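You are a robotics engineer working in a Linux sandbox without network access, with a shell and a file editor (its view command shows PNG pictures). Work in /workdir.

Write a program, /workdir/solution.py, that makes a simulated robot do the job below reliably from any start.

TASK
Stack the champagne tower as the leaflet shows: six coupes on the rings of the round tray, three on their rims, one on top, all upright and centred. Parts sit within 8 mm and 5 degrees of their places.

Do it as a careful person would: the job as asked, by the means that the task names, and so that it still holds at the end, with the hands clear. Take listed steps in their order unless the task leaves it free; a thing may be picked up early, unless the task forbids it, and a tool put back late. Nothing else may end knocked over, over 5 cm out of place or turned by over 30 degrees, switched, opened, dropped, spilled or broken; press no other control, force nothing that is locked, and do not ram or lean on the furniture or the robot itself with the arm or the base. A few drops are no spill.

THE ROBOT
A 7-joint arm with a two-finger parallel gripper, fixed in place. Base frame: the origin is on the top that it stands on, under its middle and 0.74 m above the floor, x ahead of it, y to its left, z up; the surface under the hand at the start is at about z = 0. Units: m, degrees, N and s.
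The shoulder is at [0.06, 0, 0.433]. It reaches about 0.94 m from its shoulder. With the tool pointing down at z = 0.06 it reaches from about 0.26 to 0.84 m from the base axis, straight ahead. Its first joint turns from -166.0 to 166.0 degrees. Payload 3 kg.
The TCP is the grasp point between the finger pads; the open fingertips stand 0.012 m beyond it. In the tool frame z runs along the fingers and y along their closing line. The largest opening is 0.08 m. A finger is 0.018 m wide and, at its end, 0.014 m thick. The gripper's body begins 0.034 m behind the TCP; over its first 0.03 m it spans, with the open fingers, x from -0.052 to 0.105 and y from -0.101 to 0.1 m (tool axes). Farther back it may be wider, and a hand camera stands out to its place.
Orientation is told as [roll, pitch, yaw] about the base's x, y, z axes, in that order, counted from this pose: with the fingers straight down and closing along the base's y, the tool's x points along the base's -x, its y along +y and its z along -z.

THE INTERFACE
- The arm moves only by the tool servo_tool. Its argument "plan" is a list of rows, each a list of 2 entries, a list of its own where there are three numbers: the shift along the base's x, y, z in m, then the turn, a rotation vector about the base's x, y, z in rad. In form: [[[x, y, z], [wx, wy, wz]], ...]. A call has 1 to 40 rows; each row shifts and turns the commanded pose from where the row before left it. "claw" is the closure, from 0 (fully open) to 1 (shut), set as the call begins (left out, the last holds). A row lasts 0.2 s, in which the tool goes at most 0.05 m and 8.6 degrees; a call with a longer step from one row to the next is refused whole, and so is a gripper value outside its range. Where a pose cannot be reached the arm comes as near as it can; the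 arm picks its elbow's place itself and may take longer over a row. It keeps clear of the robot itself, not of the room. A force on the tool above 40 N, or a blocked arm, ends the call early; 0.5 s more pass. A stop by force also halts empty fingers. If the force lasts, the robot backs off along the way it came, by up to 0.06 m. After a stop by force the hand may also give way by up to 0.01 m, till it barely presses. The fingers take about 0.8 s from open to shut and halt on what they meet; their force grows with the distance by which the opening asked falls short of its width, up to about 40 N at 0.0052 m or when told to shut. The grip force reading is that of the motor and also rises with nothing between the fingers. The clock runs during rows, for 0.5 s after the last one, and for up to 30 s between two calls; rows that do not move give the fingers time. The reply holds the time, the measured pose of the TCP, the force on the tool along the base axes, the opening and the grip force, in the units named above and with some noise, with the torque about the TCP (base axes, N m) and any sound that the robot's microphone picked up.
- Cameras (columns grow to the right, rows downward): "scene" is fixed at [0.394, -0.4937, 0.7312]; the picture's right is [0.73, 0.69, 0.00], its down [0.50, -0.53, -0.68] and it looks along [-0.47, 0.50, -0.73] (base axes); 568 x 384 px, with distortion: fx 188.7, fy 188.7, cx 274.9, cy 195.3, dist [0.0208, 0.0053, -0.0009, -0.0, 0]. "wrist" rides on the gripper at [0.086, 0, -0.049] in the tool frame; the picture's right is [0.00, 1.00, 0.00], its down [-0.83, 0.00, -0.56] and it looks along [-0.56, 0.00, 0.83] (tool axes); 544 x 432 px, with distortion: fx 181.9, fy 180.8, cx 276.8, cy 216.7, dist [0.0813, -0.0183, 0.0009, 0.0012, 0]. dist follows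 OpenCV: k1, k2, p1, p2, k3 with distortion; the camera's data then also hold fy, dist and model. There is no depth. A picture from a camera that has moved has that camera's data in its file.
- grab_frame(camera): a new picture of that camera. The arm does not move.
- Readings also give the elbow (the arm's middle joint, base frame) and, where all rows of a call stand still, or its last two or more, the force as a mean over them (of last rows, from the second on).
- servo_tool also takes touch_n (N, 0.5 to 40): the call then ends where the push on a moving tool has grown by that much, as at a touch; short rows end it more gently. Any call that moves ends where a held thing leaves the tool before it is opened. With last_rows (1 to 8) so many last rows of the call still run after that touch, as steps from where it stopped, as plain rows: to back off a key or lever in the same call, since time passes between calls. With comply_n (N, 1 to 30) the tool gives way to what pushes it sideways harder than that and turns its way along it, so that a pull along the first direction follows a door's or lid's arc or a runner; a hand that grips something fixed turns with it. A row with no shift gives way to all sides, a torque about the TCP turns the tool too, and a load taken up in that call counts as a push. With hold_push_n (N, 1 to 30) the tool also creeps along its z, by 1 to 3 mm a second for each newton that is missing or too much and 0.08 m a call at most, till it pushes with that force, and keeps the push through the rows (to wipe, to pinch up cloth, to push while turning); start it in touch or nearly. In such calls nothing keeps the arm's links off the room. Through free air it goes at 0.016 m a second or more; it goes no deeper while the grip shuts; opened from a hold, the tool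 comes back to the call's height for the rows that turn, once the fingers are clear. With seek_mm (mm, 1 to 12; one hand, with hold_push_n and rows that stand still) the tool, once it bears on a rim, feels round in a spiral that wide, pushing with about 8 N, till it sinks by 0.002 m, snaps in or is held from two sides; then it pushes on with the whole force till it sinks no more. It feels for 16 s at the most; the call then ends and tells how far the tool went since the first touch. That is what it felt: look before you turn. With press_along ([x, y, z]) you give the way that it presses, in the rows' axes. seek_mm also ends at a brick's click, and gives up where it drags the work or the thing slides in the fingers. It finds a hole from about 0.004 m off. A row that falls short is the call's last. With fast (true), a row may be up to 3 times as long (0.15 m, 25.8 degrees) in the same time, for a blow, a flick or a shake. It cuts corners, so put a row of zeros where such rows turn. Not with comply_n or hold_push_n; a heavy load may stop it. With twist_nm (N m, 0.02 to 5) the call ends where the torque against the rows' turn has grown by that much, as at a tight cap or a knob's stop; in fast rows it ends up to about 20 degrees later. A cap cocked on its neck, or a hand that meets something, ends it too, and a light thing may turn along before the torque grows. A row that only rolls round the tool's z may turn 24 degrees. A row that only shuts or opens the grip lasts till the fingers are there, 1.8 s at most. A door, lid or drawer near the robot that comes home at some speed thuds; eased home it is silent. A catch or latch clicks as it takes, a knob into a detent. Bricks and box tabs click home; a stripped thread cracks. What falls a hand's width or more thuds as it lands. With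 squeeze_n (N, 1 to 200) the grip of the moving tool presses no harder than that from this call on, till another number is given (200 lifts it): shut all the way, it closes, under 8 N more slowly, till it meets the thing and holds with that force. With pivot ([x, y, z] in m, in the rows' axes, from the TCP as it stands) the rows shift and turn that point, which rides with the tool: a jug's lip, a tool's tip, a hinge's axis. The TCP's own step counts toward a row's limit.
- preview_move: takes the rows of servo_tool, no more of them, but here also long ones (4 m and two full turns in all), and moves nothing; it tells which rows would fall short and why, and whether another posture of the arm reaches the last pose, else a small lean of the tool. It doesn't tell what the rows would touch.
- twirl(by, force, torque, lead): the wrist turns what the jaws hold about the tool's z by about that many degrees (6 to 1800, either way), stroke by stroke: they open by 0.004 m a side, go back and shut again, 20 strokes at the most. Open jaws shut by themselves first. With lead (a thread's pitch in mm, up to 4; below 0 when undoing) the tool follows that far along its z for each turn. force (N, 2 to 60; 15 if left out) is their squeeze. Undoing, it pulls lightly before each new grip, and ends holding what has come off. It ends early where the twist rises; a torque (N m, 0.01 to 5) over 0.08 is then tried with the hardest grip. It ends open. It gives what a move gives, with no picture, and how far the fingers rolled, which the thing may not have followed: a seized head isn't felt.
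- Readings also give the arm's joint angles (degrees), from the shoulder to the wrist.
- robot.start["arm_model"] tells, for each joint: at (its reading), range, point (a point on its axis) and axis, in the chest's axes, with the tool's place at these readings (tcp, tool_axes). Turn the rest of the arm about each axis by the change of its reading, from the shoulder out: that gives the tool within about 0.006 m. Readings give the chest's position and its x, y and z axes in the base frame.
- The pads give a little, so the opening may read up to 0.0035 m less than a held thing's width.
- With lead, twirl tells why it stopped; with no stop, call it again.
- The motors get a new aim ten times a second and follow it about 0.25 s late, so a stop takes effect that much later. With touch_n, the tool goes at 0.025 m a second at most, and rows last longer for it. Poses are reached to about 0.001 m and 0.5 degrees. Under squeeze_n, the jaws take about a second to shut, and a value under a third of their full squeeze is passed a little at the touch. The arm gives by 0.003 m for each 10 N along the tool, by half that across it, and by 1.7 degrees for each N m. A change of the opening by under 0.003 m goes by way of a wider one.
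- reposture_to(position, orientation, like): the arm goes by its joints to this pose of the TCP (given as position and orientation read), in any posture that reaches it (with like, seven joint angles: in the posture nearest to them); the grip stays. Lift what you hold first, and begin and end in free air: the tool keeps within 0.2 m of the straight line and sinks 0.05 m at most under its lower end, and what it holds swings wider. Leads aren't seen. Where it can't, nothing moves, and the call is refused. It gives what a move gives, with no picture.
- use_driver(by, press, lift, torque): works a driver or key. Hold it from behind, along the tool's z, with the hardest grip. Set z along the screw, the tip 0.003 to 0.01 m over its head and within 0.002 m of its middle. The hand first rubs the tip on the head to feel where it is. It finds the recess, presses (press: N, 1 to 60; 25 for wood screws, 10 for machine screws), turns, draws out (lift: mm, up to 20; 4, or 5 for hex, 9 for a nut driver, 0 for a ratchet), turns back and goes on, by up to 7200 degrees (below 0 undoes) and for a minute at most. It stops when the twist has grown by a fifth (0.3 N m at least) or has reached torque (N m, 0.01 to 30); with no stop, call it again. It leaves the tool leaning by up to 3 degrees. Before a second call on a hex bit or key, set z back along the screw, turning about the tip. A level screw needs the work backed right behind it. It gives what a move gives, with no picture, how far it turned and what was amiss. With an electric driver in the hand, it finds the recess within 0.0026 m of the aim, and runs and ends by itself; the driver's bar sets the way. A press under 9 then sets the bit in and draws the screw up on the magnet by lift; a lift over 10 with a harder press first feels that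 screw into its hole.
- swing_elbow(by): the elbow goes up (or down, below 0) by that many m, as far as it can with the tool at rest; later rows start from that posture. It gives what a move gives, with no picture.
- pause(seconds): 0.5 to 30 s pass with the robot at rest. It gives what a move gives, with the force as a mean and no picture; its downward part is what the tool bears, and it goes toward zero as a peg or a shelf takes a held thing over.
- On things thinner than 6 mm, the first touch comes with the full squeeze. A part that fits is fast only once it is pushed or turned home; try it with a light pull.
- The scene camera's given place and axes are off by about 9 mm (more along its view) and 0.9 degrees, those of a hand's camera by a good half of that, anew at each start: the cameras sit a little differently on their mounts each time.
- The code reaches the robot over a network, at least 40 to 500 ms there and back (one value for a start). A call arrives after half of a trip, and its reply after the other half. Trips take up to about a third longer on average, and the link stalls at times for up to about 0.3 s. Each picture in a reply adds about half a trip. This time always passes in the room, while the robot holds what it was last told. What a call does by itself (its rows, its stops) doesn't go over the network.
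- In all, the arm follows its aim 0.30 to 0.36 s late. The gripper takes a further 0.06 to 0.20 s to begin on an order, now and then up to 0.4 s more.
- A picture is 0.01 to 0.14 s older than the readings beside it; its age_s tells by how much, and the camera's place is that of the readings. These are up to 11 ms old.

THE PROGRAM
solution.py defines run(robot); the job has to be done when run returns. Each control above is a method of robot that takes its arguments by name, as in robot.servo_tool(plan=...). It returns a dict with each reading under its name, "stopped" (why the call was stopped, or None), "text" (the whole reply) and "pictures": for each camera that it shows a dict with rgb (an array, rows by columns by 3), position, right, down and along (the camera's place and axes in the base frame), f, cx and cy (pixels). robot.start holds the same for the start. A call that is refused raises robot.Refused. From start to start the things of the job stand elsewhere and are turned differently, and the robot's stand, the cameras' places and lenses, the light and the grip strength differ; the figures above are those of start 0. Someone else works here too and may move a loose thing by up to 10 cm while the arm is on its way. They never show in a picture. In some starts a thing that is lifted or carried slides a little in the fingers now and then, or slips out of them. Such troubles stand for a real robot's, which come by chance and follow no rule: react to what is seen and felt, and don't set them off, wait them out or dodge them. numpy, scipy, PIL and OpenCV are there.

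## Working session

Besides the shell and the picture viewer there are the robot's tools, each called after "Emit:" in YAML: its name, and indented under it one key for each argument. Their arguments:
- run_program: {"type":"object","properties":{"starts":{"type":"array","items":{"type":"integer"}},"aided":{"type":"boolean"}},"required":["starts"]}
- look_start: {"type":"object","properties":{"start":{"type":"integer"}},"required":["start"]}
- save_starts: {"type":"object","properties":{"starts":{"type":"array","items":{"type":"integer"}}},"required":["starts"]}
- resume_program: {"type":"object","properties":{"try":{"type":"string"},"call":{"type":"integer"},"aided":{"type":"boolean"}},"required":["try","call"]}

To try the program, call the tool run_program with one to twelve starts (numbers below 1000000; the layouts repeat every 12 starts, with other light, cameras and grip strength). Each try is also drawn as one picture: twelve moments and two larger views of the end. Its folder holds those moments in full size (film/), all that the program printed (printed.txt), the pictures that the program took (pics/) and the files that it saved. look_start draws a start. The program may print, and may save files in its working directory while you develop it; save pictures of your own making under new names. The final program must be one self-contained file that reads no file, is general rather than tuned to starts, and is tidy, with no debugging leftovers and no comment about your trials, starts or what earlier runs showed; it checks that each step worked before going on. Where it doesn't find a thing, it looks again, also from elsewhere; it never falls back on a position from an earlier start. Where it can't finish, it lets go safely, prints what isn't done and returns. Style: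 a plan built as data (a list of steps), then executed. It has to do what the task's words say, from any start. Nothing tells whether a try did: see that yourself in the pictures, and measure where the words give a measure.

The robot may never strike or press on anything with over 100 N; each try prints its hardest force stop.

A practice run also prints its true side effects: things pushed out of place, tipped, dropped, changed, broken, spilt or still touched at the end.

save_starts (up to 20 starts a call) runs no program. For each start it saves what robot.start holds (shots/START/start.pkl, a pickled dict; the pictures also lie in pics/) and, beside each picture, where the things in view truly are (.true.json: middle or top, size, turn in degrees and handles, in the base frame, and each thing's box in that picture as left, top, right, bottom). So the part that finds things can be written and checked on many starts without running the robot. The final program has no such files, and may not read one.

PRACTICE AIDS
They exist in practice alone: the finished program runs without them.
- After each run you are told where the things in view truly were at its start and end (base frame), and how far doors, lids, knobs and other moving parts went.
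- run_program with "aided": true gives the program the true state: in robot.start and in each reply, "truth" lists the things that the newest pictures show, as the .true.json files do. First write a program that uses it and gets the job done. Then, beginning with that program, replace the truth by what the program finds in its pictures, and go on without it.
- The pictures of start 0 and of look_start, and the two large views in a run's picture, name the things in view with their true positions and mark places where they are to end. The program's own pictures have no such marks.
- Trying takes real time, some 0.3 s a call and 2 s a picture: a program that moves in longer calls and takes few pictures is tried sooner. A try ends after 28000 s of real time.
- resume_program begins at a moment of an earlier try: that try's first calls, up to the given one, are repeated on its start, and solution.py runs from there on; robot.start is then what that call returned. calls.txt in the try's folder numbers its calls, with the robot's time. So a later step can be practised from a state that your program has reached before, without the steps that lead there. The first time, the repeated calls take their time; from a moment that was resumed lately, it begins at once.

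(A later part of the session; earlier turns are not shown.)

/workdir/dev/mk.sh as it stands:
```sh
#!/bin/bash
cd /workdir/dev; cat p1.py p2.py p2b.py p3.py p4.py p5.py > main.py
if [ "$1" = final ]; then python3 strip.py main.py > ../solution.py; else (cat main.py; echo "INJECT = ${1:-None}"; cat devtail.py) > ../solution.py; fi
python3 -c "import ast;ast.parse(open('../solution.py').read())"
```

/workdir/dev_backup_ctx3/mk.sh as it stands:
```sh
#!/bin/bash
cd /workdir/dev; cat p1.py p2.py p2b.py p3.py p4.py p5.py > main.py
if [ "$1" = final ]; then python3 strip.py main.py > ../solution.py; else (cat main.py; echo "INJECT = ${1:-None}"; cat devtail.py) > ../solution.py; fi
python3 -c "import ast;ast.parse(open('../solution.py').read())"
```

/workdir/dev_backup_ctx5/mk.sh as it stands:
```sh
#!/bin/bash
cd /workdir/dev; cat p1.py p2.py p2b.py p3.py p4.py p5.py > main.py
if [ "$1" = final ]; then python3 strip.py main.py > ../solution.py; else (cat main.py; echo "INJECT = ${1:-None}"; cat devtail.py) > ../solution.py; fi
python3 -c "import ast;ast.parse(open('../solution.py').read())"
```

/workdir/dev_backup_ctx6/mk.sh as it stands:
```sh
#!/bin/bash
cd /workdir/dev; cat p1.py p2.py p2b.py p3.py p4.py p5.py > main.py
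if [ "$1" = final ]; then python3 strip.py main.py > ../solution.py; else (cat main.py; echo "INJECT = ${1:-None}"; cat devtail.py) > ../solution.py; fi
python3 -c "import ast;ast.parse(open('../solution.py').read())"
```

```bash
cd /workdir/dev; ./mk.sh final; wc ../solution.py; sed -n 1,420p ../solution.py
```

```text
 1348  7466 64228 ../solution.py
"""Stacks a champagne tower: six coupes on the tray's rings, three on their rims, one on top.

A coupe is as wide as the open jaws, so it is pinched by the wall of its bowl. The hand camera
finds the tray by its rings and the coupes by their gold rim and gold foot. It also measures how a
coupe hangs in the fingers before it is set down, and where it stands afterwards.
"""
import copy
from collections import namedtuple
from contextlib import suppress
from functools import lru_cache

import cv2
import numpy as np
from scipy import ndimage
from scipy.interpolate import interp1d
from scipy.optimize import least_squares
from scipy.spatial.transform import Rotation, Slerp

UP = np.array([0.0, 0.0, 1.0])
RANDOM = np.random.default_rng(0)   # varies lookouts and grips, so that a new attempt differs

# The coupe and the tray (m, degrees). A coupe's place is the middle of its foot's underside.
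COUPE_HEIGHT = 0.090
COUPE_RADIUS = 0.041
FOOT_RADIUS = 0.031
WALL_RADIUS = 0.039
WALL_SLANT = 10.0
THICKNESS = 0.004                   # of the wall, and of the foot
RIM_BAND = (0.0875, 0.0392)         # height and radius of the gold band at the rim
FOOT_BAND = (0.0014, 0.0301)        # the same at the foot
TRAY_RADIUS = 0.148
TRAY_EDGE = 0.016
TRAY_FLOOR = 0.005
RING_RADIUS = 0.0336
RING_PITCH = 0.084
SLOTS = [(tier, index) for tier, count in enumerate((6, 3, 1)) for index in range(count)]
TOLERANCE = 0.0055                  # a coupe farther from its mark is set again

# The leaflet is an easel: its width, its height, its depth, and how far its top lies back.
LEAFLET_WIDTH, LEAFLET_HEIGHT, LEAFLET_DEPTH, LEAFLET_SETBACK = 0.42, 0.265, 0.195, 0.134

# The robot: its shoulder, its links, and the plate and column that it stands on.
SHOULDER = np.array([0.06, 0.0, 0.433])
UPPER_ARM, FOREARM, WRIST_OFFSET, HAND_LENGTH = 0.327, 0.393, 0.088, 0.207
FOREARM_KINK = 12.0                 # degrees between the forearm's own axis and the line to the elbow
PLATE = (np.array([-0.25, -0.125, 0.0]), np.array([0.143, 0.216, 0.1]))
COLUMN_RADIUS = 0.075
FINGERS_DOWN = np.diag([-1.0, 1.0, -1.0])
JAW_SPAN = 0.08
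JAW_PLAY = 0.009                    # so far from a coupe each finger stands before it shuts


Coupe = namedtuple("Coupe", "foot axis")        # in the base frame, or in the tool's if it is held
Pose = namedtuple("Pose", "position axes")


class Setback(Exception):
    """A step did not turn out as it should; the job may go on after a new look."""


def unit(vector):
    return vector / np.linalg.norm(vector, axis=-1, keepdims=True)


def dot(a, b):
    return (a * b).sum(axis=-1)


def heading(degrees):
    """The level unit vector at this bearing."""
    angle = np.radians(degrees)
    return np.stack([np.cos(angle), np.sin(angle), np.zeros_like(angle)], axis=-1)


def bearing(vector):
    return np.degrees(np.arctan2(vector[..., 1], vector[..., 0]))


def wrap(degrees):
    return (degrees + 180.0) % 360.0 - 180.0


def turn(vector):
    """The matrix of a rotation vector (rad)."""
    return Rotation.from_rotvec(vector).as_matrix()


def apart(a, b):
    """The distance between two places, seen from above."""
    return np.linalg.norm((np.asarray(a) - np.asarray(b))[..., :2], axis=-1)


def upright(coupe):
    return coupe.axis[2] > 0.97


def upside_down(coupe):
    return coupe.axis[2] < -0.5


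def lying(foot, direction):
    """A coupe on its side, with its foot on this spot and its bowl at this bearing from there."""
    rise = (COUPE_RADIUS - FOOT_RADIUS) / COUPE_HEIGHT
    return Coupe(foot + FOOT_RADIUS * UP, unit(heading(direction) + rise * UP))


def tower_places(tray):
    """The places of the three tiers, for a tray given as x, y and the bearing of a corner ring."""
    middle = np.array([tray[0], tray[1], TRAY_FLOOR])
    corners = heading(tray[2] + np.array([0.0, 120.0, 240.0])) * RING_PITCH / np.sqrt(3)
    return [middle + np.vstack([2 * corners, -corners]),
            middle + corners + COUPE_HEIGHT * UP,
            middle + [2 * COUPE_HEIGHT * UP]]


# ---------------------------------------------------------------------------------------- seeing

Ring = namedtuple("Ring", "paint centre axis radius")
CONTRAST = {"gold": 0.10, "light": 0.25}    # what a painted line surely has over its ground
SURE = 0.43                                 # so well a coupe must show to count as found
TRUST = 0.15                                # so much less will do where one is known to be


class View:
    """A picture with its camera, as maps of goldenness and of lightness."""

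    def __init__(self, picture):
        rgb = np.asarray(picture["rgb"], np.float32) + 12
        self.maps = {"gold": np.log(rgb[..., :2].mean(axis=2) / rgb[..., 2]),
                     "light": np.log(rgb.mean(axis=2))}
        axes = np.stack([picture["right"], picture["down"], picture["along"]], axis=1)
        self.axes = Rotation.from_matrix(axes).as_matrix()
        self.position = np.array(picture["position"], float)
        self.focal = np.array([picture["f"], picture.get("fy", picture["f"])])
        self.middle = np.array([picture["cx"], picture["cy"]])
        self.dist = [float(k) for k in picture.get("dist", np.zeros(5))]

    def mounted(self, error):
        """The same view with the camera shifted (mm) and turned (degrees) in its own axes."""
        view = copy.copy(self)
        view.position = self.position + self.axes @ error[:3] / 1000
        view.axes = self.axes @ turn(np.radians(error[3:]))
        return view

    def riding(self, pose):
        """The same view, told in the frame of the tool that stood at this pose."""
        view = copy.copy(self)
        view.position, view.axes = (self.position - pose.position) @ pose.axes, pose.axes.T @ self.axes
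        return view

    def filtered(self, function):
        view = copy.copy(self)
        view.maps = {paint: function(level) for paint, level in self.maps.items()}
        return view

    def project(self, points):
        """Pixels of points; what lies behind or far beside the lens lands outside the picture."""
        local = (points - self.position) @ self.axes
        depth = np.maximum(local[..., 2], np.hypot(local[..., 0], local[..., 1]) / 2 + 1e-6)
        x, y = local[..., 0] / depth, local[..., 1] / depth
        k1, k2, p1, p2, k3 = self.dist
        r2 = x * x + y * y
        gain = 1 + r2 * (k1 + r2 * (k2 + r2 * k3))
        bent = np.stack([x * gain + 2 * p1 * x * y + p2 * (r2 + 2 * x * x),
                         y * gain + 2 * p2 * x * y + p1 * (r2 + 2 * y * y)], axis=-1)
        return np.where(local[..., 2:] > 0, bent * self.focal + self.middle, -100.0)

    def shows(self, points):
        """How well points show: 1 if near and well inside the picture, above the fingers."""
        share = self.project(points) / self.maps["light"].shape[::-1]
        inside = ((share > (0.13, 0.16)) & (share < (0.87, 0.62))).all(axis=-1)
        return inside * np.minimum(0.45 / np.linalg.norm(points - self.position, axis=-1), 1.0) ** 2

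    def sample(self, paint, pixels):
        """A map's values at a table of pixels, NaN outside the picture."""
        return cv2.remap(self.maps[paint], pixels.astype(np.float32), None, cv2.INTER_LINEAR,
                         borderMode=cv2.BORDER_CONSTANT, borderValue=np.nan)

    def pixel_size(self, point):
        """How many metres a pixel spans at this point."""
        return np.linalg.norm(point - self.position) / self.focal[0]


class Grid:
    """A square of points seen from above."""

    def __init__(self, centre, half, step):
        self.step = step
        ticks = np.arange(-half, half, step)
        self.flat = np.stack(np.meshgrid(centre[0] + ticks, centre[1] + ticks, [0.0],
                                         indexing="ij"), axis=-1)[:, :, 0]

    def at(self, height):
        return self.flat + height * UP

    def shifted(self, values, offset):
        """For each point, the value that lies this far from it."""
        shift = np.float32([[1, 0, -offset[1] / self.step], [0, 1, -offset[0] / self.step]])
        return cv2.warpAffine(values, shift, values.shape[::-1])

    def ring_votes(self, view, paint, height, radius, side):
        """For each point, the share of a level ring round it that shows as a painted line."""
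        level = view.sample(paint, view.project(self.at(height)))
        votes = np.zeros_like(level)
        ways = heading(np.arange(0.0, 360.0, 15.0))
        for way in ways:
            ground = np.maximum(self.shifted(level, -side * way), self.shifted(level, side * way))
            line = np.nan_to_num(np.clip((level - ground) / CONTRAST[paint], 0, 1))
            votes += self.shifted(line, radius * way)
        return votes / len(ways)

    def peaks(self, votes, least, spacing):
        """The points with the most votes, best first."""
        votes, found = votes.copy(), []
        while votes.max() >= least:
            found.append(self.flat[np.unravel_index(votes.argmax(), votes.shape)])
            votes[apart(self.flat, found[-1]) < spacing] = 0
        return found


def ring_points(ring, count=60):
    across = unit(np.cross(ring.axis, [1.0, 0.01, 0.02]))
    plane = np.stack([across, np.cross(ring.axis, across)])
    return ring.centre + ring.radius * heading(np.arange(count) * 360.0 / count)[:, :2] @ plane


def trace(view, ring, reach):
    """Looks across a ring, up to reach (mm) off, for the rising and falling edge of its line.

    Gives the pixels found, the normals that turn a pixel offset into mm, and which ones count.
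    """
    points = ring_points(ring)
    pixels = view.project(points)
    along = np.roll(pixels, -1, axis=0) - np.roll(pixels, 1, axis=0) + 1e-9
    normal = unit(along[:, ::-1] * [1, -1])
    slopes = [((view.project(points + nudge) - pixels) * normal).sum(axis=1)
              for nudge in np.eye(3) / 1000]
    scale = np.clip(np.linalg.norm(slopes, axis=0), 0.6, 8.0)[:, None]
    fine, margin = 4, 28
    half = int(reach * fine)
    offsets = np.arange(-half - margin, half + margin + 1) / fine
    profile = view.sample(ring.paint, pixels[:, None] + offsets[:, None] * (scale * normal)[:, None])
    inside = np.isfinite(profile).all(axis=1)
    rise = 2.5 * fine * ndimage.gaussian_filter1d(np.nan_to_num(profile), 0.6 * fine, order=1)
    centres = np.arange(margin, margin + 2 * half + 1)
    strength = np.max([np.maximum(rise[:, centres - k], 0) * np.maximum(-rise[:, centres + k], 0)
                       for k in range(4, 14)], axis=0) ** 0.5
    best = (strength * (1 - 0.4 * (offsets[centres] / reach) ** 2)).argmax(axis=1)
    clear = strength[np.arange(len(best)), best] > 0.6 * CONTRAST[ring.paint]
    return pixels + offsets[centres[best], None] * scale * normal, normal / scale, inside & clear


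def fit_rings(model, guess, leeway, reaches):
    """Adjusts the numbers in guess till the (view, ring) pairs of model lie on their lines.

    Gives the numbers, and for each pair the share of the ring that agrees with them.
    """
    guess = np.array(guess, float)
    steps = np.zeros(len(guess))

    def misses(steps, traces):
        return [((view.project(ring_points(ring)) - found) * normal).sum(axis=1)[clear]
                for (view, ring), (found, normal, clear) in zip(model(guess + steps * leeway), traces)]

    for reach in reaches:
        traces = [trace(view, ring, reach) for view, ring in model(guess + steps * leeway)]
        steps = least_squares(lambda s: np.concatenate(misses(s, traces) + [s]), steps,
                              loss="cauchy", f_scale=reach / 5, max_nfev=12).x
    shares = [np.sum(np.abs(miss) < 1.2) / len(clear)
              for miss, (_, _, clear) in zip(misses(steps, traces), traces)]
    return guess + steps * leeway, np.array(shares)


def tray_rings(tray):
    return [Ring("light", place, UP, RING_RADIUS) for place in tower_places(tray)[0]]


def coupe_rings(foot, axis=UP):
    return [Ring("gold", foot + height * axis, axis, radius) for height, radius in (RIM_BAND, FOOT_BAND)]


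def showing(shares, coupe):
    """How well a coupe shows in each view, from the shares of rim and foot; the upper ring counts more."""
    return shares.reshape(-1, 2) @ ([0.25, 0.75] if upside_down(coupe) else [0.65, 0.35])


def spot_tray(view, centre, half):
    """Searches one view for the pattern of six rings. Gives the tray and how well it shows."""
    grid = Grid(centre, half, 0.003)
    side = np.clip(2.2 * view.pixel_size(np.append(centre[:2], 0.0)), 0.006, 0.011)
    votes = grid.ring_votes(view, "light", TRAY_FLOOR, RING_RADIUS, side)
    votes = np.maximum(cv2.dilate(votes, np.ones((3, 3))) - cv2.blur(votes, (11, 11)), 0)
    best = (None, 0.0)
    for angle in np.arange(0.0, 120.0, 3.0):
        total = np.mean([grid.shifted(votes, place) for place in tower_places([0, 0, angle])[0]], axis=0)
        if total.max() > best[1]:
            x, y, _ = grid.flat[np.unravel_index(total.argmax(), total.shape)]
            best = (np.array([x, y, angle]), total.max())
    return best


def calibrate(views, tray):
    """Finds the tray and the error of the hand camera's mount from views of the tray's rings."""
    def model(numbers):
        rings = tray_rings(numbers[:3])
        return [(view, ring) for view in (v.mounted(numbers[3:]) for v in views) for ring in rings]

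    leeway = np.array([0.02, 0.02, 5, 6, 6, 6, 1, 1, 1])
    numbers, shares = fit_rings(model, np.append(tray, np.zeros(6)), leeway, (9, 6, 3, 2))
    return numbers[:3], numbers[3:], shares.reshape(len(views), -1).mean(axis=1)


def tray_stays(views, tray):
    """Whether the tray is still at this place; two of its rings must show well in each view."""
    def model(numbers):
        return [(view, ring) for view in views for ring in tray_rings(numbers)]

    found, shares = fit_rings(model, tray, np.array([0.005, 0.005, 3.0]), (3, 2))
    shift = apart(tower_places(found)[0], tower_places(tray)[0]).max()
    return shift < 0.004 and np.sort(shares)[-2 * len(views):].mean() > 0.45


def measure_coupe(views, coupe, reaches=(5, 3, 2)):
    """Refines the place of a coupe at rest. Gives it, and how well it shows in each view."""
    def moved(numbers):
        return Coupe(coupe.foot + [numbers[0], numbers[1], 0.0], turn(numbers[2] * UP) @ coupe.axis)

    numbers, shares = fit_rings(lambda n: [(view, ring) for view in views for ring in coupe_rings(*moved(n))],
                                np.zeros(3), np.array([0.01, 0.01, 0.15]), reaches)
    return moved(numbers), showing(shares, coupe)


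def coupe_votes(views, grid, height):
    """For each point, how well an upright coupe shows there in its two best views."""
    votes = [0.65 * grid.ring_votes(view, "gold", height + RIM_BAND[0], RIM_BAND[1], 0.006)
             + 0.35 * grid.ring_votes(view, "gold", height + FOOT_BAND[0], FOOT_BAND[1], 0.006)
             for view in views]
    return np.sort(votes, axis=0)[-2:].mean(axis=0)


def find_coupes(views, centre, half, height, known):
    """The feet of what may be upright coupes at this height within a square, with how well each shows."""
    grid = Grid(centre, half + 0.05, 0.002)
    guesses = [(foot, TRUST) for foot in known if np.isclose(foot[2], height)]
    guesses += [(peak + height * UP, 0.0) for peak in grid.peaks(coupe_votes(views, grid, height), 0.3, 0.05)]
    found = []
    for foot, trust in guesses:
        coupe, shown = measure_coupe(views, Coupe(foot, UP))
        found.append((trust + np.sort(shown)[-2:].mean(), coupe.foot))
    return found


def stands_apart(foot, feet):
    return all(np.linalg.norm(foot - other) > 0.07 for other in feet)


def best_apart(found):
    """The feet of the coupes that show well enough, best first, each only once."""
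    feet = []
    for quality, foot in sorted(found, key=lambda item: -item[0]):
        if quality > SURE and stands_apart(foot, feet):
            feet.append(foot)
    return feet


def count_coupes(views, tray, known):
    """The feet of the coupes on the table, on the tray and on each other; ten at the most."""
    middle = np.append(tray[:2], 0.0)
    found = [item for item in find_coupes(views, tray, 0.6, 0.0, known) if apart(item[1], middle) > TRAY_RADIUS]
    areas = [(middle + [TRAY_FLOOR * UP], TRAY_RADIUS)] + [(marks, 0.02) for marks in tower_places(tray)[1:]]
    for places, within in areas:
        tier = [item for item in find_coupes(views, tray, TRAY_RADIUS, places[0, 2], known)
                if apart(item[1], places).min() <= within]
        found += tier
        if len(best_apart(tier)) < 2:
            break
    return best_apart(found)[:len(SLOTS)]


def measure_tilted(views, coupe, reaches=(6, 4, 2, 2)):
    """Refines the place and the axis of a coupe. Gives it, and how well it shows in each view."""
    across = unit(np.cross(coupe.axis, [1.0, 0.01, 0.02]))
    ways = np.stack([across, np.cross(coupe.axis, across)])
    rim = coupe.foot + COUPE_HEIGHT * coupe.axis

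    def moved(numbers):
        axis = unit(coupe.axis + numbers[3:] @ ways)
        return Coupe(rim + numbers[:3] - COUPE_HEIGHT * axis, axis)

    numbers, shares = fit_rings(lambda n: [(view, ring) for view in views for ring in coupe_rings(*moved(n))],
                                np.zeros(5), np.array([0.01, 0.01, 0.01, 0.15, 0.15]), reaches)
    return moved(numbers), showing(shares, coupe)


def measure_held(view, coupe, pose):
    """Finds a held coupe that may have slid down, or swung about the closing line, from how it hung."""
    def attempt(drop, swing):
        swung = turn(np.radians(swing) * pose.axes[:, 1])
        foot = pose.position + swung @ (coupe.foot - pose.position) - drop * UP
        return measure_tilted([view], Coupe(foot, swung @ coupe.axis))

    found = [attempt(0.0, 0.0)]
    if found[0][1][0] < 0.72:
        found += [attempt(drop, swing) for drop in (0.0, 0.007, 0.014) for swing in (-16, -8, 0, 8, 16)]
    return max(found, key=lambda result: result[1][0])


def unexplained(view, coupes):
    """The same view, reduced to the gold lines that none of these coupes accounts for."""
    rings = [view.project(ring_points(ring)).round().astype(np.int32)
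             for coupe in coupes for ring in coupe_rings(*coupe)]
    known = cv2.polylines(np.zeros_like(view.maps["gold"]), rings, True, 1.0, 3)

    def lines(level):
        line = np.clip((level - ndimage.median_filter(level, 7)) / CONTRAST["gold"], 0, 1)
        return np.maximum(cv2.dilate(line * (1 - known), np.ones((3, 3))), 0.15 * known)

    return view.filtered(lines)
```

```bash
cd /workdir/dev; sed -n 421,900p ../solution.py
```

```text
def spot_fallen(views, grid, top):
    """Guesses at a coupe in any pose up to this height, from points that lie on lines in all the views."""
    def agreement(height):
        each = np.array([view.sample("gold", view.project(grid.at(height))) for view in views])
        return np.nansum(each, axis=0) / np.maximum(np.isfinite(each).sum(axis=0), 3)

    margin = int(0.11 / grid.step)
    votes = np.pad(np.dstack([agreement(height) for height in np.arange(0.0, top, grid.step)]), margin)
    strides = np.array(votes.strides) // votes.itemsize
    bright = np.argpartition(-votes.ravel(), 6000)[:6000]
    guesses = []
    for rise in np.radians(np.arange(-90.0, 81.0, 10.0)):
        for axis in np.cos(rise) * heading(np.arange(0.0, 360.0, 10.0 / np.cos(rise))) + np.sin(rise) * UP:
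            model = np.vstack([ring_points(ring, 20) for ring in coupe_rings(np.zeros(3), axis)])
            offsets = np.rint(model / grid.step).astype(int) @ strides
            cells, counts = np.unique(bright[:, None] - offsets, return_counts=True)
            cells = cells[np.argsort(-counts)[:30]]
            scores = votes.take(cells[:, None] + offsets).mean(axis=1)
            index = np.array(np.unravel_index(cells[scores.argmax()], votes.shape)) - margin
            guesses.append((scores.max(), Coupe(grid.flat[0, 0] + grid.step * index, axis)))
    return [coupe for _, coupe in sorted(guesses, key=lambda guess: -guess[0])[:6]]


def find_fallen(views, tray, feet):
    """The coupes that lie, lean or are caught in the tower, as many as are missing from those that stand."""
    def judged(guess, lines):
        coupe, shown = measure_tilted(views, guess)
        points = np.array([ring_points(ring) for ring in coupe_rings(*coupe)])
        fresh = np.nan_to_num([view.sample("gold", view.project(points)) for view in lines]).mean(axis=-1)
        quality = min(np.sort(values)[-3:].mean() for values in (shown, showing(fresh, coupe)))
        return quality * (points[..., 2].min() > -0.01), coupe

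    coupes = [Coupe(foot, UP) for foot in feet]
    while len(coupes) < len(SLOTS):
        lines = [unexplained(view, coupes) for view in views]
        guesses = spot_fallen(lines, Grid(tray, 0.68, 0.004), 0.11) + spot_fallen(lines, Grid(tray, 0.24, 0.004), 0.28)
        quality, coupe = max((judged(guess, lines) for guess in guesses), key=lambda item: item[0])
        if quality < SURE:
            break
        coupes.append(coupe)
    return [coupe for coupe in coupes[len(feet):] if not upright(coupe) or coupe.foot[2] > 0.02]


def spot_leaflet(views, tray):
    """Searches round the tray for a leaning sheet on which the views show the same print.

    Gives the middle of its lower edge and the level direction into it, or None.
    """
    step = 0.012
    gaps = np.arange(0.15, 0.36, 0.008)
    sides = np.arange(-0.36, 0.36, step)
    rises = np.arange(0.05, 1.0, 0.045)
    soft = [view.filtered(lambda level: cv2.GaussianBlur(level, (0, 0), 2.0)) for view in views]

    def best_at(angle):
        into, along = heading(angle), heading(angle + 90.0)
        edges = np.append(tray[:2], 0.0) + gaps[:, None, None] * into + sides[:, None] * along
        face = edges[:, :, None] + rises[:, None] * (LEAFLET_SETBACK * into + LEAFLET_HEIGHT * UP)
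        prints = []
        for view in soft:
            level = view.sample("light", view.project(face.reshape(-1, len(rises), 3)))
            level = np.nan_to_num(level - cv2.blur(np.nan_to_num(level), (5, 5)))
            prints.append(np.tanh(level / 0.1).reshape(face.shape[:3]))
        alike = (np.sum(prints, axis=0) ** 2 - np.sum(np.square(prints), axis=0)).mean(axis=2)
        alike = ndimage.uniform_filter1d(alike, int(LEAFLET_WIDTH / step), mode="constant")
        index = np.unravel_index(alike.argmax(), alike.shape)
        return alike[index], angle, edges[index]

    coarse = sorted((best_at(angle) for angle in np.arange(0.0, 360.0, 5.0)), key=lambda b: b[0])
    score, angle, edge = max((best_at(coarse[-1][1] + change) for change in np.arange(-4.0, 5.0)),
                             key=lambda b: b[0])
    return (edge, heading(angle)) if score > 2 * coarse[len(coarse) // 2][0] else None


# -------------------------------------------------------------------------------------- planning

Grip = namedtuple("Grip", "held way_out cost width")    # the coupe, and the way off it, in the tool's frame
Transfer = namedtuple("Transfer", "source target grip pick_axes put_axes")

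HOVER = 0.045                       # the hand looks at a coupe from this far off its grip
LIFT = 0.03
OVER_RIMS = 0.025                   # a carried foot passes this far over what is under it
LOOKOUT_HEIGHT = 0.38
ROOMY, TIGHT = 4.5, 14.0            # costs of a rescue: up to which it is done at once, and at all
CLASH = 12.0                        # a grip that is more crowded would hit something


@lru_cache
def hand_outline(width):
    """Points on the fingers, open for this width, the body, the camera and the flange, in the tool's frame."""
    def block(xs, ys, zs):
        return np.stack(np.meshgrid(xs, ys, zs), axis=-1).reshape(-1, 3)

    pads = np.array([-1.0, 1.0]) * (width / 2 + JAW_PLAY)
    across = np.linspace(-0.1, 0.1, 9)
    flange = 0.055 * heading(np.arange(0.0, 360.0, 45.0))
    return np.vstack([block([-0.009, 0.009], [*pads, *(pads + [-0.015, 0.015])], [0.012]),
                      block([-0.011, 0.011], pads + [-0.023, 0.023], [-0.015]),
                      block([-0.03, 0.03], across, [-0.034, -0.1]),
                      block([-0.052], across, [-0.045]),
                      block([0.067, 0.105], [-0.022, 0.022], [-0.034, -0.07]),
                      *(flange - depth * UP for depth in (0.14, 0.2, 0.27, 0.33))])


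UNDER_WRIST = np.vstack([0.085 * heading(np.arange(0.0, 360.0, 60.0)) - 0.07 * UP, -0.115 * UP])


def wrist_of(poses):
    """The wrist, told from the shoulder, and the way from it to the hand's axis.

    The arm is taken to lie in one plane with the fingers.
    """
    fingers = poses.axes[..., 2]
    flange = poses.position - HAND_LENGTH * fingers - SHOULDER
    offset = unit(flange - dot(flange, fingers)[..., None] * fingers)
    return flange - WRIST_OFFSET * offset, offset


def outline(poses, held=None, width=THICKNESS):
    """For each of one or more poses, points on the wrist, the hand and the coupe that it holds."""
    points = [hand_outline(width)]
    if held is not None:
        points += [ring_points(Ring(None, held.foot + height * held.axis, held.axis, radius), 10)
                   for height, radius in ((0.0, FOOT_RADIUS), (0.065, 0.037), (COUPE_HEIGHT, COUPE_RADIUS))]
    hand = poses.position[..., None, :] + np.vstack(points) @ np.swapaxes(poses.axes, -1, -2)
    return np.concatenate([hand, SHOULDER + wrist_of(poses)[0][..., None, :] + UNDER_WRIST], axis=-2)


def raised(pose, height):
    return Pose(pose.position + height * UP, pose.axes)


def drawn_out(pose, grip, distance):
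    return Pose(pose.position + pose.axes @ grip.way_out * distance, pose.axes)


def held_in(pose, coupe):
    return Coupe((coupe.foot - pose.position) @ pose.axes, coupe.axis @ pose.axes)


def hanging(pose, held):
    return Coupe(pose.position + pose.axes @ held.foot, pose.axes @ held.axis)


def holding_pose(coupe, held, axes):
    """The tool's pose, as near to these axes as can be, that brings the held coupe to this place."""
    axes = Rotation.align_vectors([coupe.axis], [axes @ held.axis])[0].as_matrix() @ axes
    return Pose(coupe.foot - axes @ held.foot, axes)


def poses_round(coupe, held):
    """All such poses round the coupe's axis in which the fingers point more or less down."""
    turns = turn(np.radians(np.arange(0.0, 360.0, 7.5))[:, None] * coupe.axis)
    axes = turns @ holding_pose(coupe, held, FINGERS_DOWN).axes
    axes = axes[axes[:, 2, 2] < -0.5]
    return Pose(coupe.foot - axes @ held.foot, axes)


def bite(held):
    """Where the fingers have a held coupe: how far over its foot, and how far from its axis."""
    return np.array([-held.foot @ held.axis, np.linalg.norm(np.cross(held.foot, held.axis))])


def pinch_at(edge, inward, closing, lean):
    """A grip over an edge of an upright coupe at the origin, leaning along that edge (degrees)."""
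    cos, sin = np.cos(np.radians(lean)), np.sin(np.radians(lean))
    fingers = cos * inward + sin * np.cross(closing, inward)
    depth = 0.0165 - 0.012 * cos - 0.009 * abs(sin)
    pose = Pose(edge + depth * inward, np.stack([np.cross(closing, fingers), closing, fingers], axis=-1))
    return Grip(held_in(pose, Coupe(np.zeros(3), UP)), -inward @ pose.axes, (lean / 25.0) ** 2, THICKNESS)


def wall_grips(leans):
    slant = turn(np.radians([0.0, WALL_SLANT, 0.0]))
    rim = np.array([WALL_RADIUS, 0.0, COUPE_HEIGHT])
    return [pinch_at(rim, -slant[:, 2], side * slant[:, 0], lean) for side in (1, -1) for lean in leans]


UPRIGHT_GRIPS = wall_grips((0.0, 12.0, 22.0, 32.0, 40.0))
RIGHTING_GRIPS = [grip._replace(cost=0.0) for grip in wall_grips((0.0, -30.0, -37.0, -44.0))]
FOOT_GRIPS = [pinch_at(np.array([FOOT_RADIUS, 0.0, 0.002]), -heading(0.0), side * UP, 0.0)._replace(cost=4.0)
              for side in (1, -1)]
ACROSS_FOOT_GRIPS = [Grip(pinch_at(np.zeros(3), UP, heading(90.0), lean).held, -UP, 6.0, 2 * FOOT_RADIUS)
                     for lean in (-38.0, -44.0, -50.0, -56.0)]


def laying_grips(coupe):
    """The grips with which a fallen coupe can be laid on its side."""
    return ACROSS_FOOT_GRIPS if upside_down(coupe) else FOOT_GRIPS


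def ajar(grip):
    """The closure of the jaws before this grip and after it."""
    return max(1.0 - (grip.width + 2 * JAW_PLAY) / JAW_SPAN, 0.0)


def to_polar(pose):
    """Distance from the base, bearing, height, roll, pitch, and the yaw against the bearing."""
    offset = pose.position - SHOULDER
    roll, pitch, yaw = Rotation.from_matrix(pose.axes @ FINGERS_DOWN).as_euler("xyz", degrees=True).T
    twist = wrap(yaw - bearing(offset) - 45.0) + 45.0
    return np.stack([apart(offset, 0), bearing(offset), pose.position[..., 2], roll, pitch, twist], axis=-1)


def from_polar(polar):
    distance, angle, height, roll, pitch, twist = np.asarray(polar, float).T
    position = SHOULDER * [1, 1, 0] + distance[..., None] * heading(angle) + height[..., None] * UP
    angles = np.stack([roll, pitch, twist + angle], axis=-1)
    return Pose(position, Rotation.from_euler("xyz", angles, degrees=True).as_matrix() @ FINGERS_DOWN)


def beyond(value, limit, scale):
    """A cost that grows from 0 at the limit to 1 one scale past it."""
    return np.maximum((value - limit) / scale, 0.0) ** 2


def strain(poses):
    """The cost of poses that bring the arm's joints near their ends, or its elbow far aside."""
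    fingers = poses.axes[..., 2]
    wrist, offset = wrist_of(poses)
    span = np.linalg.norm(wrist, axis=-1)
    at_wrist = np.arccos(np.clip((span**2 + FOREARM**2 - UPPER_ARM**2) / (2 * span * FOREARM), -1, 1))
    bend = np.degrees(np.arctan2(dot(wrist, offset), dot(wrist, fingers)) - at_wrist) - FOREARM_KINK
    swing = np.degrees(np.arccos(np.clip(dot(np.cross(offset, fingers), unit(np.cross(UP, wrist))), -1, 1)))
    twist = wrap(bearing(-np.einsum("...i,...ij->...j", offset, poses.axes)) - 45.0) + 45.0
    return (beyond(span, 0.25, -0.015) + beyond(span, 0.67, 0.025) + beyond(bend, 5.0, -12.0)
            + beyond(swing, 22.0, 15.0) + beyond(twist, -75.0, -15.0) + beyond(twist, 170.0, 15.0)
            + (twist / 140.0) ** 2)


def gap_to(foot, points):
    """How far points lie from a coupe and from all that is under it."""
    return np.maximum(apart(points, foot) - COUPE_RADIUS, points[..., 2] - foot[2] - COUPE_HEIGHT)


def bears(foot, other):
    return apart(foot, other) < 2 * COUPE_RADIUS and other[2] > foot[2] + 0.05


class Table:
    """What is known to stand round the robot."""

    def __init__(self):
        self.tray = self.leaflet = None
        self.feet, self.fallen, self.ever_seen = [], [], []

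    def update(self, views):
        """Takes the coupes from the views; one that is hidden by those that it bears is still there."""
        known, self.feet = self.feet, count_coupes(views, self.tray, self.feet)
        self.feet += [foot for foot in known if self.covered(foot) and stands_apart(foot, self.feet)]
        self.fallen = find_fallen(views, self.tray, self.feet)
        self.ever_seen += self.feet

    def add(self, coupe):
        if upright(coupe):
            self.feet.append(coupe.foot)
        else:
            self.fallen.append(coupe)

    def remove(self, coupe):
        self.feet = [foot for foot in self.feet if foot is not coupe.foot]
        self.fallen = [other for other in self.fallen if other is not coupe]

    def obstacles(self, but=None):
        """The feet of the coupes; a fallen one counts as two that stand at its ends."""
        ends = [coupe.foot + length * coupe.axis - 0.035 * UP
                for coupe in self.fallen if coupe.foot is not but for length in (0.01, 0.08)]
        return [foot for foot in self.feet if foot is not but] + ends

    def mark(self, slot):
        return tower_places(self.tray)[slot[0]][slot[1]]

    def place(self, slot):
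        """Where a coupe is set: a hair outside its mark, as the rims all but touch."""
        mark = self.mark(slot)
        return mark + (0.015, 0.03, 0.0)[slot[0]] * np.append(mark[:2] - self.tray[:2], 0.0)

    def covered(self, foot):
        return any(bears(foot, other) for other in self.obstacles())

    def uppermost(self, foot):
        """The coupe that has to go first if this one is to be moved: itself, or one over it."""
        return next((self.uppermost(other) for other in self.feet if bears(foot, other)), foot)

    def settled(self, foot, slot):
        """Whether a coupe stands well enough on a mark; one that bears others is left if it may be."""
        return np.linalg.norm(foot - self.mark(slot)) < (1.3 if self.covered(foot) else 1.0) * TOLERANCE

    def open_slots(self):
        """The marks without a coupe: tier by tier, those with a coupe in the way first, then the nearest."""
        slots = [slot for slot in SLOTS if not any(self.settled(foot, slot) for foot in self.feet)]
        return sorted(slots, key=lambda slot: (slot[0], not self.in_the_way(slot), apart(self.mark(slot), SHOULDER)))

    def spare(self):
        return [foot for foot in self.feet if not any(self.settled(foot, slot) for slot in SLOTS)]

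    def in_the_way(self, slot):
        return [foot for foot in self.spare() if np.linalg.norm(foot - self.mark(slot)) < 2 * COUPE_RADIUS]

    def clearance(self, points, obstacles):
        """How far points lie from the table, the coupes, the tray, the leaflet and the robot's stand."""
        height = points[..., 2]
        gaps = [height, np.maximum(PLATE[0] - points, points - PLATE[1]).max(axis=-1),
                apart(points, SHOULDER) - COLUMN_RADIUS]
        gaps += [gap_to(foot, points) for foot in obstacles]
        if self.tray is not None:
            gaps.append(np.maximum(apart(points[..., :2], self.tray[:2]) - TRAY_RADIUS, height - TRAY_EDGE))
            edge, into = self.leaflet
            depth = (points - edge) @ into
            beside = np.abs((points - edge) @ np.cross(UP, into)) - LEAFLET_WIDTH / 2
            before = 0.9 * (height * LEAFLET_SETBACK / LEAFLET_HEIGHT - depth)
            gaps.append(np.max([beside, before, height - LEAFLET_HEIGHT], axis=0) - 0.012)
            gaps.append(LEAFLET_DEPTH - depth)
        return np.min(gaps, axis=0)

    def bounds(self):
        """The ways to the two sides and to the front, and how far the job's things reach along each."""
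        into = self.leaflet[1]
        ways = np.array([np.cross(UP, into), np.cross(into, UP), -into])
        reaches = [ways @ foot + COUPE_RADIUS for foot in self.ever_seen] + [ways[:, :2] @ self.tray[:2] + TRAY_RADIUS]
        return ways, np.max(reaches, axis=0)

    def overhang(self, points):
        """How far points reach out sideways past the job's things; other things and walls stand there."""
        if self.tray is None:
            return np.zeros(points.shape[:-1])
        ways, reaches = (part[:2] for part in self.bounds())
        low = reaches + 0.04
        high = np.max([reaches + 0.01, ways[:, :2] @ self.tray[:2] + 0.33, ways @ SHOULDER + 0.3], axis=0)
        return (points @ ways.T - np.where(points[..., 2:] < 0.21, low, high)).max(axis=-1)

    def crowding(self, poses, obstacles, held=None, width=THICKNESS):
        """The cost of poses in which the hand or its coupe comes near things or strays outside."""
        points = outline(poses, held, width)
        gap = self.clearance(points, obstacles).min(axis=1)
        return (beyond(gap, 0.014, -0.005) + beyond(gap, 0.04, -0.04)
                + beyond(self.overhang(points).max(axis=1), 0.0, 0.02))

    def easiest(self, coupe, grip, but, count):
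        """The cost and the tool's axes of the easiest ways to have a coupe here, and to rise from there."""
        poses = poses_round(coupe, grip.held)
        lift = HOVER if coupe.foot[2] > 2 * COUPE_HEIGHT else COUPE_HEIGHT + OVER_RIMS
        crowding = np.maximum(*(self.crowding(way, self.obstacles(but), width=grip.width)
                                for way in (poses, drawn_out(poses, grip, HOVER))))
        costs = crowding + np.maximum(strain(poses), strain(raised(poses, lift)))
        return [(costs[index], poses.axes[index]) for index in np.argsort(costs) if crowding[index] < CLASH][:count]

    def pairings(self, sources, targets, grips, but):
        """Ways to bring any of the sources to any of the targets, each with its cost."""
        options = []
        for grip in grips:
            picks = [(cost, source, axes)
                     for source in sources for cost, axes in self.easiest(source, grip, source.foot, 2)]
            puts = [(cost, target, axes) for target in targets for cost, axes in self.easiest(target, grip, but, 3)]
            options += [(grip.cost + pick_cost + put_cost + 3.0 * apart(source.foot, target.foot),
                         Transfer(source, target, grip, pick_axes, put_axes))
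                        for pick_cost, source, pick_axes in picks for put_cost, target, put_axes in puts]
        return options

    def transfers(self, slot):
        """Ways to fill a slot; a coupe that is in its way goes first."""
        place = self.place(slot)
        blocking = min(self.in_the_way(slot), key=lambda foot: apart(foot, place), default=None)
        feet = self.spare() if blocking is None else [blocking]
        sources = [Coupe(foot, UP) for foot in feet if not self.covered(foot)]
        return self.pairings(sources, [Coupe(place, UP)], UPRIGHT_GRIPS, blocking)

    def vacant(self, feet, but=None):
        """Whether there is room for a coupe on these spots of the table."""
        rims = feet * [1, 1, 0] + 0.07 * UP
        ways, reaches = self.bounds()
        return (self.clearance(rims, self.obstacles(but)) > 0.058) & (rims @ ways.T < reaches - 0.025).all(axis=-1)

    def refuge(self, pose, held, source):
        """A free spot for a held coupe that is nearer than the place it came from, or None."""
        foot = hanging(pose, held).foot
        spots = Grid(foot, 0.16, 0.02).at(0.0).reshape(-1, 3)
        spots = spots[self.vacant(spots) & (apart(spots, foot) < apart(source.foot, foot) - 0.03)]
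        first = holding_pose(Coupe(np.zeros(3), UP), held, pose.axes)
        poses = Pose(first.position + spots, np.broadcast_to(first.axes, (len(spots), 3, 3)))
        spots = spots[self.crowding(poses, self.obstacles()) + strain(poses) < 2.0]
        return Coupe(spots[apart(spots, foot).argmin()], UP) if len(spots) and upright(source) else None

    def free_spots(self, foot):
        """The spots to which a coupe could be moved, the near ones mostly first."""
        spots = Grid(self.tray, 0.5, 0.04).at(0.0).reshape(-1, 3)
        spots = spots[self.vacant(spots, foot)]
        return spots[np.argsort(apart(spots, foot) + RANDOM.uniform(0.0, 0.4, len(spots)))]

    def best_grasp(self, coupe, grips, but):
        """The cost and the tool's pose of the easiest way to have a coupe here with any of the grips."""
        grasps = [(cost, holding_pose(coupe, grip.held, axes))
                  for grip in grips for cost, axes in self.easiest(coupe, grip, but, 1)]
        return min(grasps, key=lambda grasp: grasp[0], default=(np.inf, None))

    def layings(self, fallen, grips):
        """Ways to lay a fallen coupe where it can be stood up; anywhere, at a price, if it is upside down."""
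        own = fallen.foot
        laid = [lying(spot - COUPE_HEIGHT / 2 * heading(angle), angle) for spot in self.free_spots(own)[:80]
                for angle in RANDOM.uniform(0.0, 36.0) + np.arange(0.0, 360.0, 36.0)]
        laid = [coupe for coupe in laid if self.vacant(coupe.foot + [[0.0], [COUPE_HEIGHT]] * coupe.axis, own).all()]
        handy = [coupe for coupe in laid if self.best_grasp(coupe, RIGHTING_GRIPS[3::4], own)[0] < 1.5]
        anywhere = self.pairings([fallen], laid, grips, own) if upside_down(fallen) else []
        return self.pairings([fallen], handy, grips, own) + [(cost + 3.0, transfer) for cost, transfer in anywhere]

    def rescues(self, fallen):
        """Ways to stand a fallen coupe up on a free spot, or else to lay it on its side first."""
        targets = [Coupe(spot, UP) for spot in self.free_spots(fallen.foot)[:40]]
        grips = [grip for grip in laying_grips(fallen) if self.best_grasp(fallen, [grip], fallen.foot)[0] < TIGHT]
        layings = self.layings(fallen, grips) if grips else []
        return self.pairings([fallen], targets, RIGHTING_GRIPS, fallen.foot) + layings

    def hemming_in(self, fallen):
        """The coupe that is most in the way of taking up a fallen one, in a list; empty if none is."""
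        bare = copy.copy(self)
        bare.feet = []
        cost, pose = bare.best_grasp(fallen, RIGHTING_GRIPS + laying_grips(fallen), fallen.foot)
        if cost > ROOMY:
            return []
        gaps = [(gap_to(foot, outline(pose)).min(), index) for index, foot in enumerate(self.feet)]
        return [self.feet[index] for gap, index in sorted(gaps)[:1] if gap < 0.014]

    def clearings(self):
        """Ways to set aside a coupe that stands on one that is off its mark, or that hems in a fallen one."""
        hindering = [foot for slot in self.open_slots() for foot in self.in_the_way(slot) if self.covered(foot)]
        hindering += [foot for coupe in self.fallen for foot in self.hemming_in(coupe)]
        options = []
        for foot in map(self.uppermost, hindering):
            targets = [Coupe(spot, UP) for spot in self.free_spots(foot)
                       if all(apart(spot, coupe.foot) > 0.25 for coupe in self.fallen)]
            if not self.covered(foot):
                options += self.pairings([Coupe(foot, UP)], targets[:20], UPRIGHT_GRIPS, foot)
        return options

    def route(self, start, end, held=None, but=None):
        """Poses that lead round the base from start to over end, and down to it.

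        A coupe is carried low for as long as the way is clear; the empty hand rises early.
        """
        first, last = to_polar(start), to_polar(end)
        shares = np.linspace(0.0, 1.0, 25)
        lowest = max(first[2], last[2])
        far = apart(start.position, end.position) > 0.025 or np.abs(last - first)[3:].max() > 20.0
        levels = [lowest] + [level for level in (0.208, 0.25, 0.3, 0.34, 0.39) if level > lowest and far]
        obstacles, options = self.obstacles(but), []
        needed = max(strain(start), strain(end))
        delay = 1.0 - 0.7 * shares if held else 1.0 + 0.5 * shares

        def costs(polar):
            poses = from_polar(polar)
            return self.crowding(poses, obstacles, held) + np.maximum(strain(poses) - needed, 0)

        for bulge in (0.0, 0.05, -0.05, 0.11, -0.12, -0.2):
            low = first + shares[:, None] * (last - first)
            low[:, 0] += bulge * np.sin(np.pi * shares)
            low[:, 2] = first[2]
            before = np.maximum.accumulate(costs(low) * (shares > 0))
            for level in levels:
                high = low + (level - first[2]) * np.eye(6)[2]
                after = np.maximum.accumulate(costs(high)[::-1])[::-1]
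                total = np.maximum(before, after) + 20.0 * (level - first[2]) * delay + 5.0 * abs(bulge)
                rise = total.argmin()
                options.append((total[rise], np.vstack([low[:rise + 1], high[rise:]])))
        polar = min(options, key=lambda option: option[0])[1]
        gaps = self.clearance(outline(from_polar(polar), held), obstacles).min(axis=1)
        if gaps.min() < min(gaps[0], 0.0):
            raise Setback("there is no clear way")
        return [from_polar(row) for row in polar[1:]] + [end]

    def area(self):
        """Points at the height of a rim, wherever a coupe may stand round the tray."""
        points = Grid(self.tray, 0.5, 0.08).at(COUPE_HEIGHT).reshape(-1, 3)
        return points[(apart(points[:, :2], self.tray[:2]) < 0.5) & (self.clearance(points, []) > 0.03)]

    def high_poses(self):
        """Poses high over the table that keep well off the walls."""
        middle = bearing(np.append(self.tray[:2], 0.0) - SHOULDER) + RANDOM.uniform(-6.0, 6.0)
        polar = np.stack(np.meshgrid(np.linspace(0.33, 0.65, 5), middle + np.arange(-60.0, 61.0, 12.0),
                                     LOOKOUT_HEIGHT, 0.0, (0.0, 12.0, 24.0), np.arange(-60.0, 61.0, 30.0)),
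                         axis=-1).reshape(-1, 6)
```

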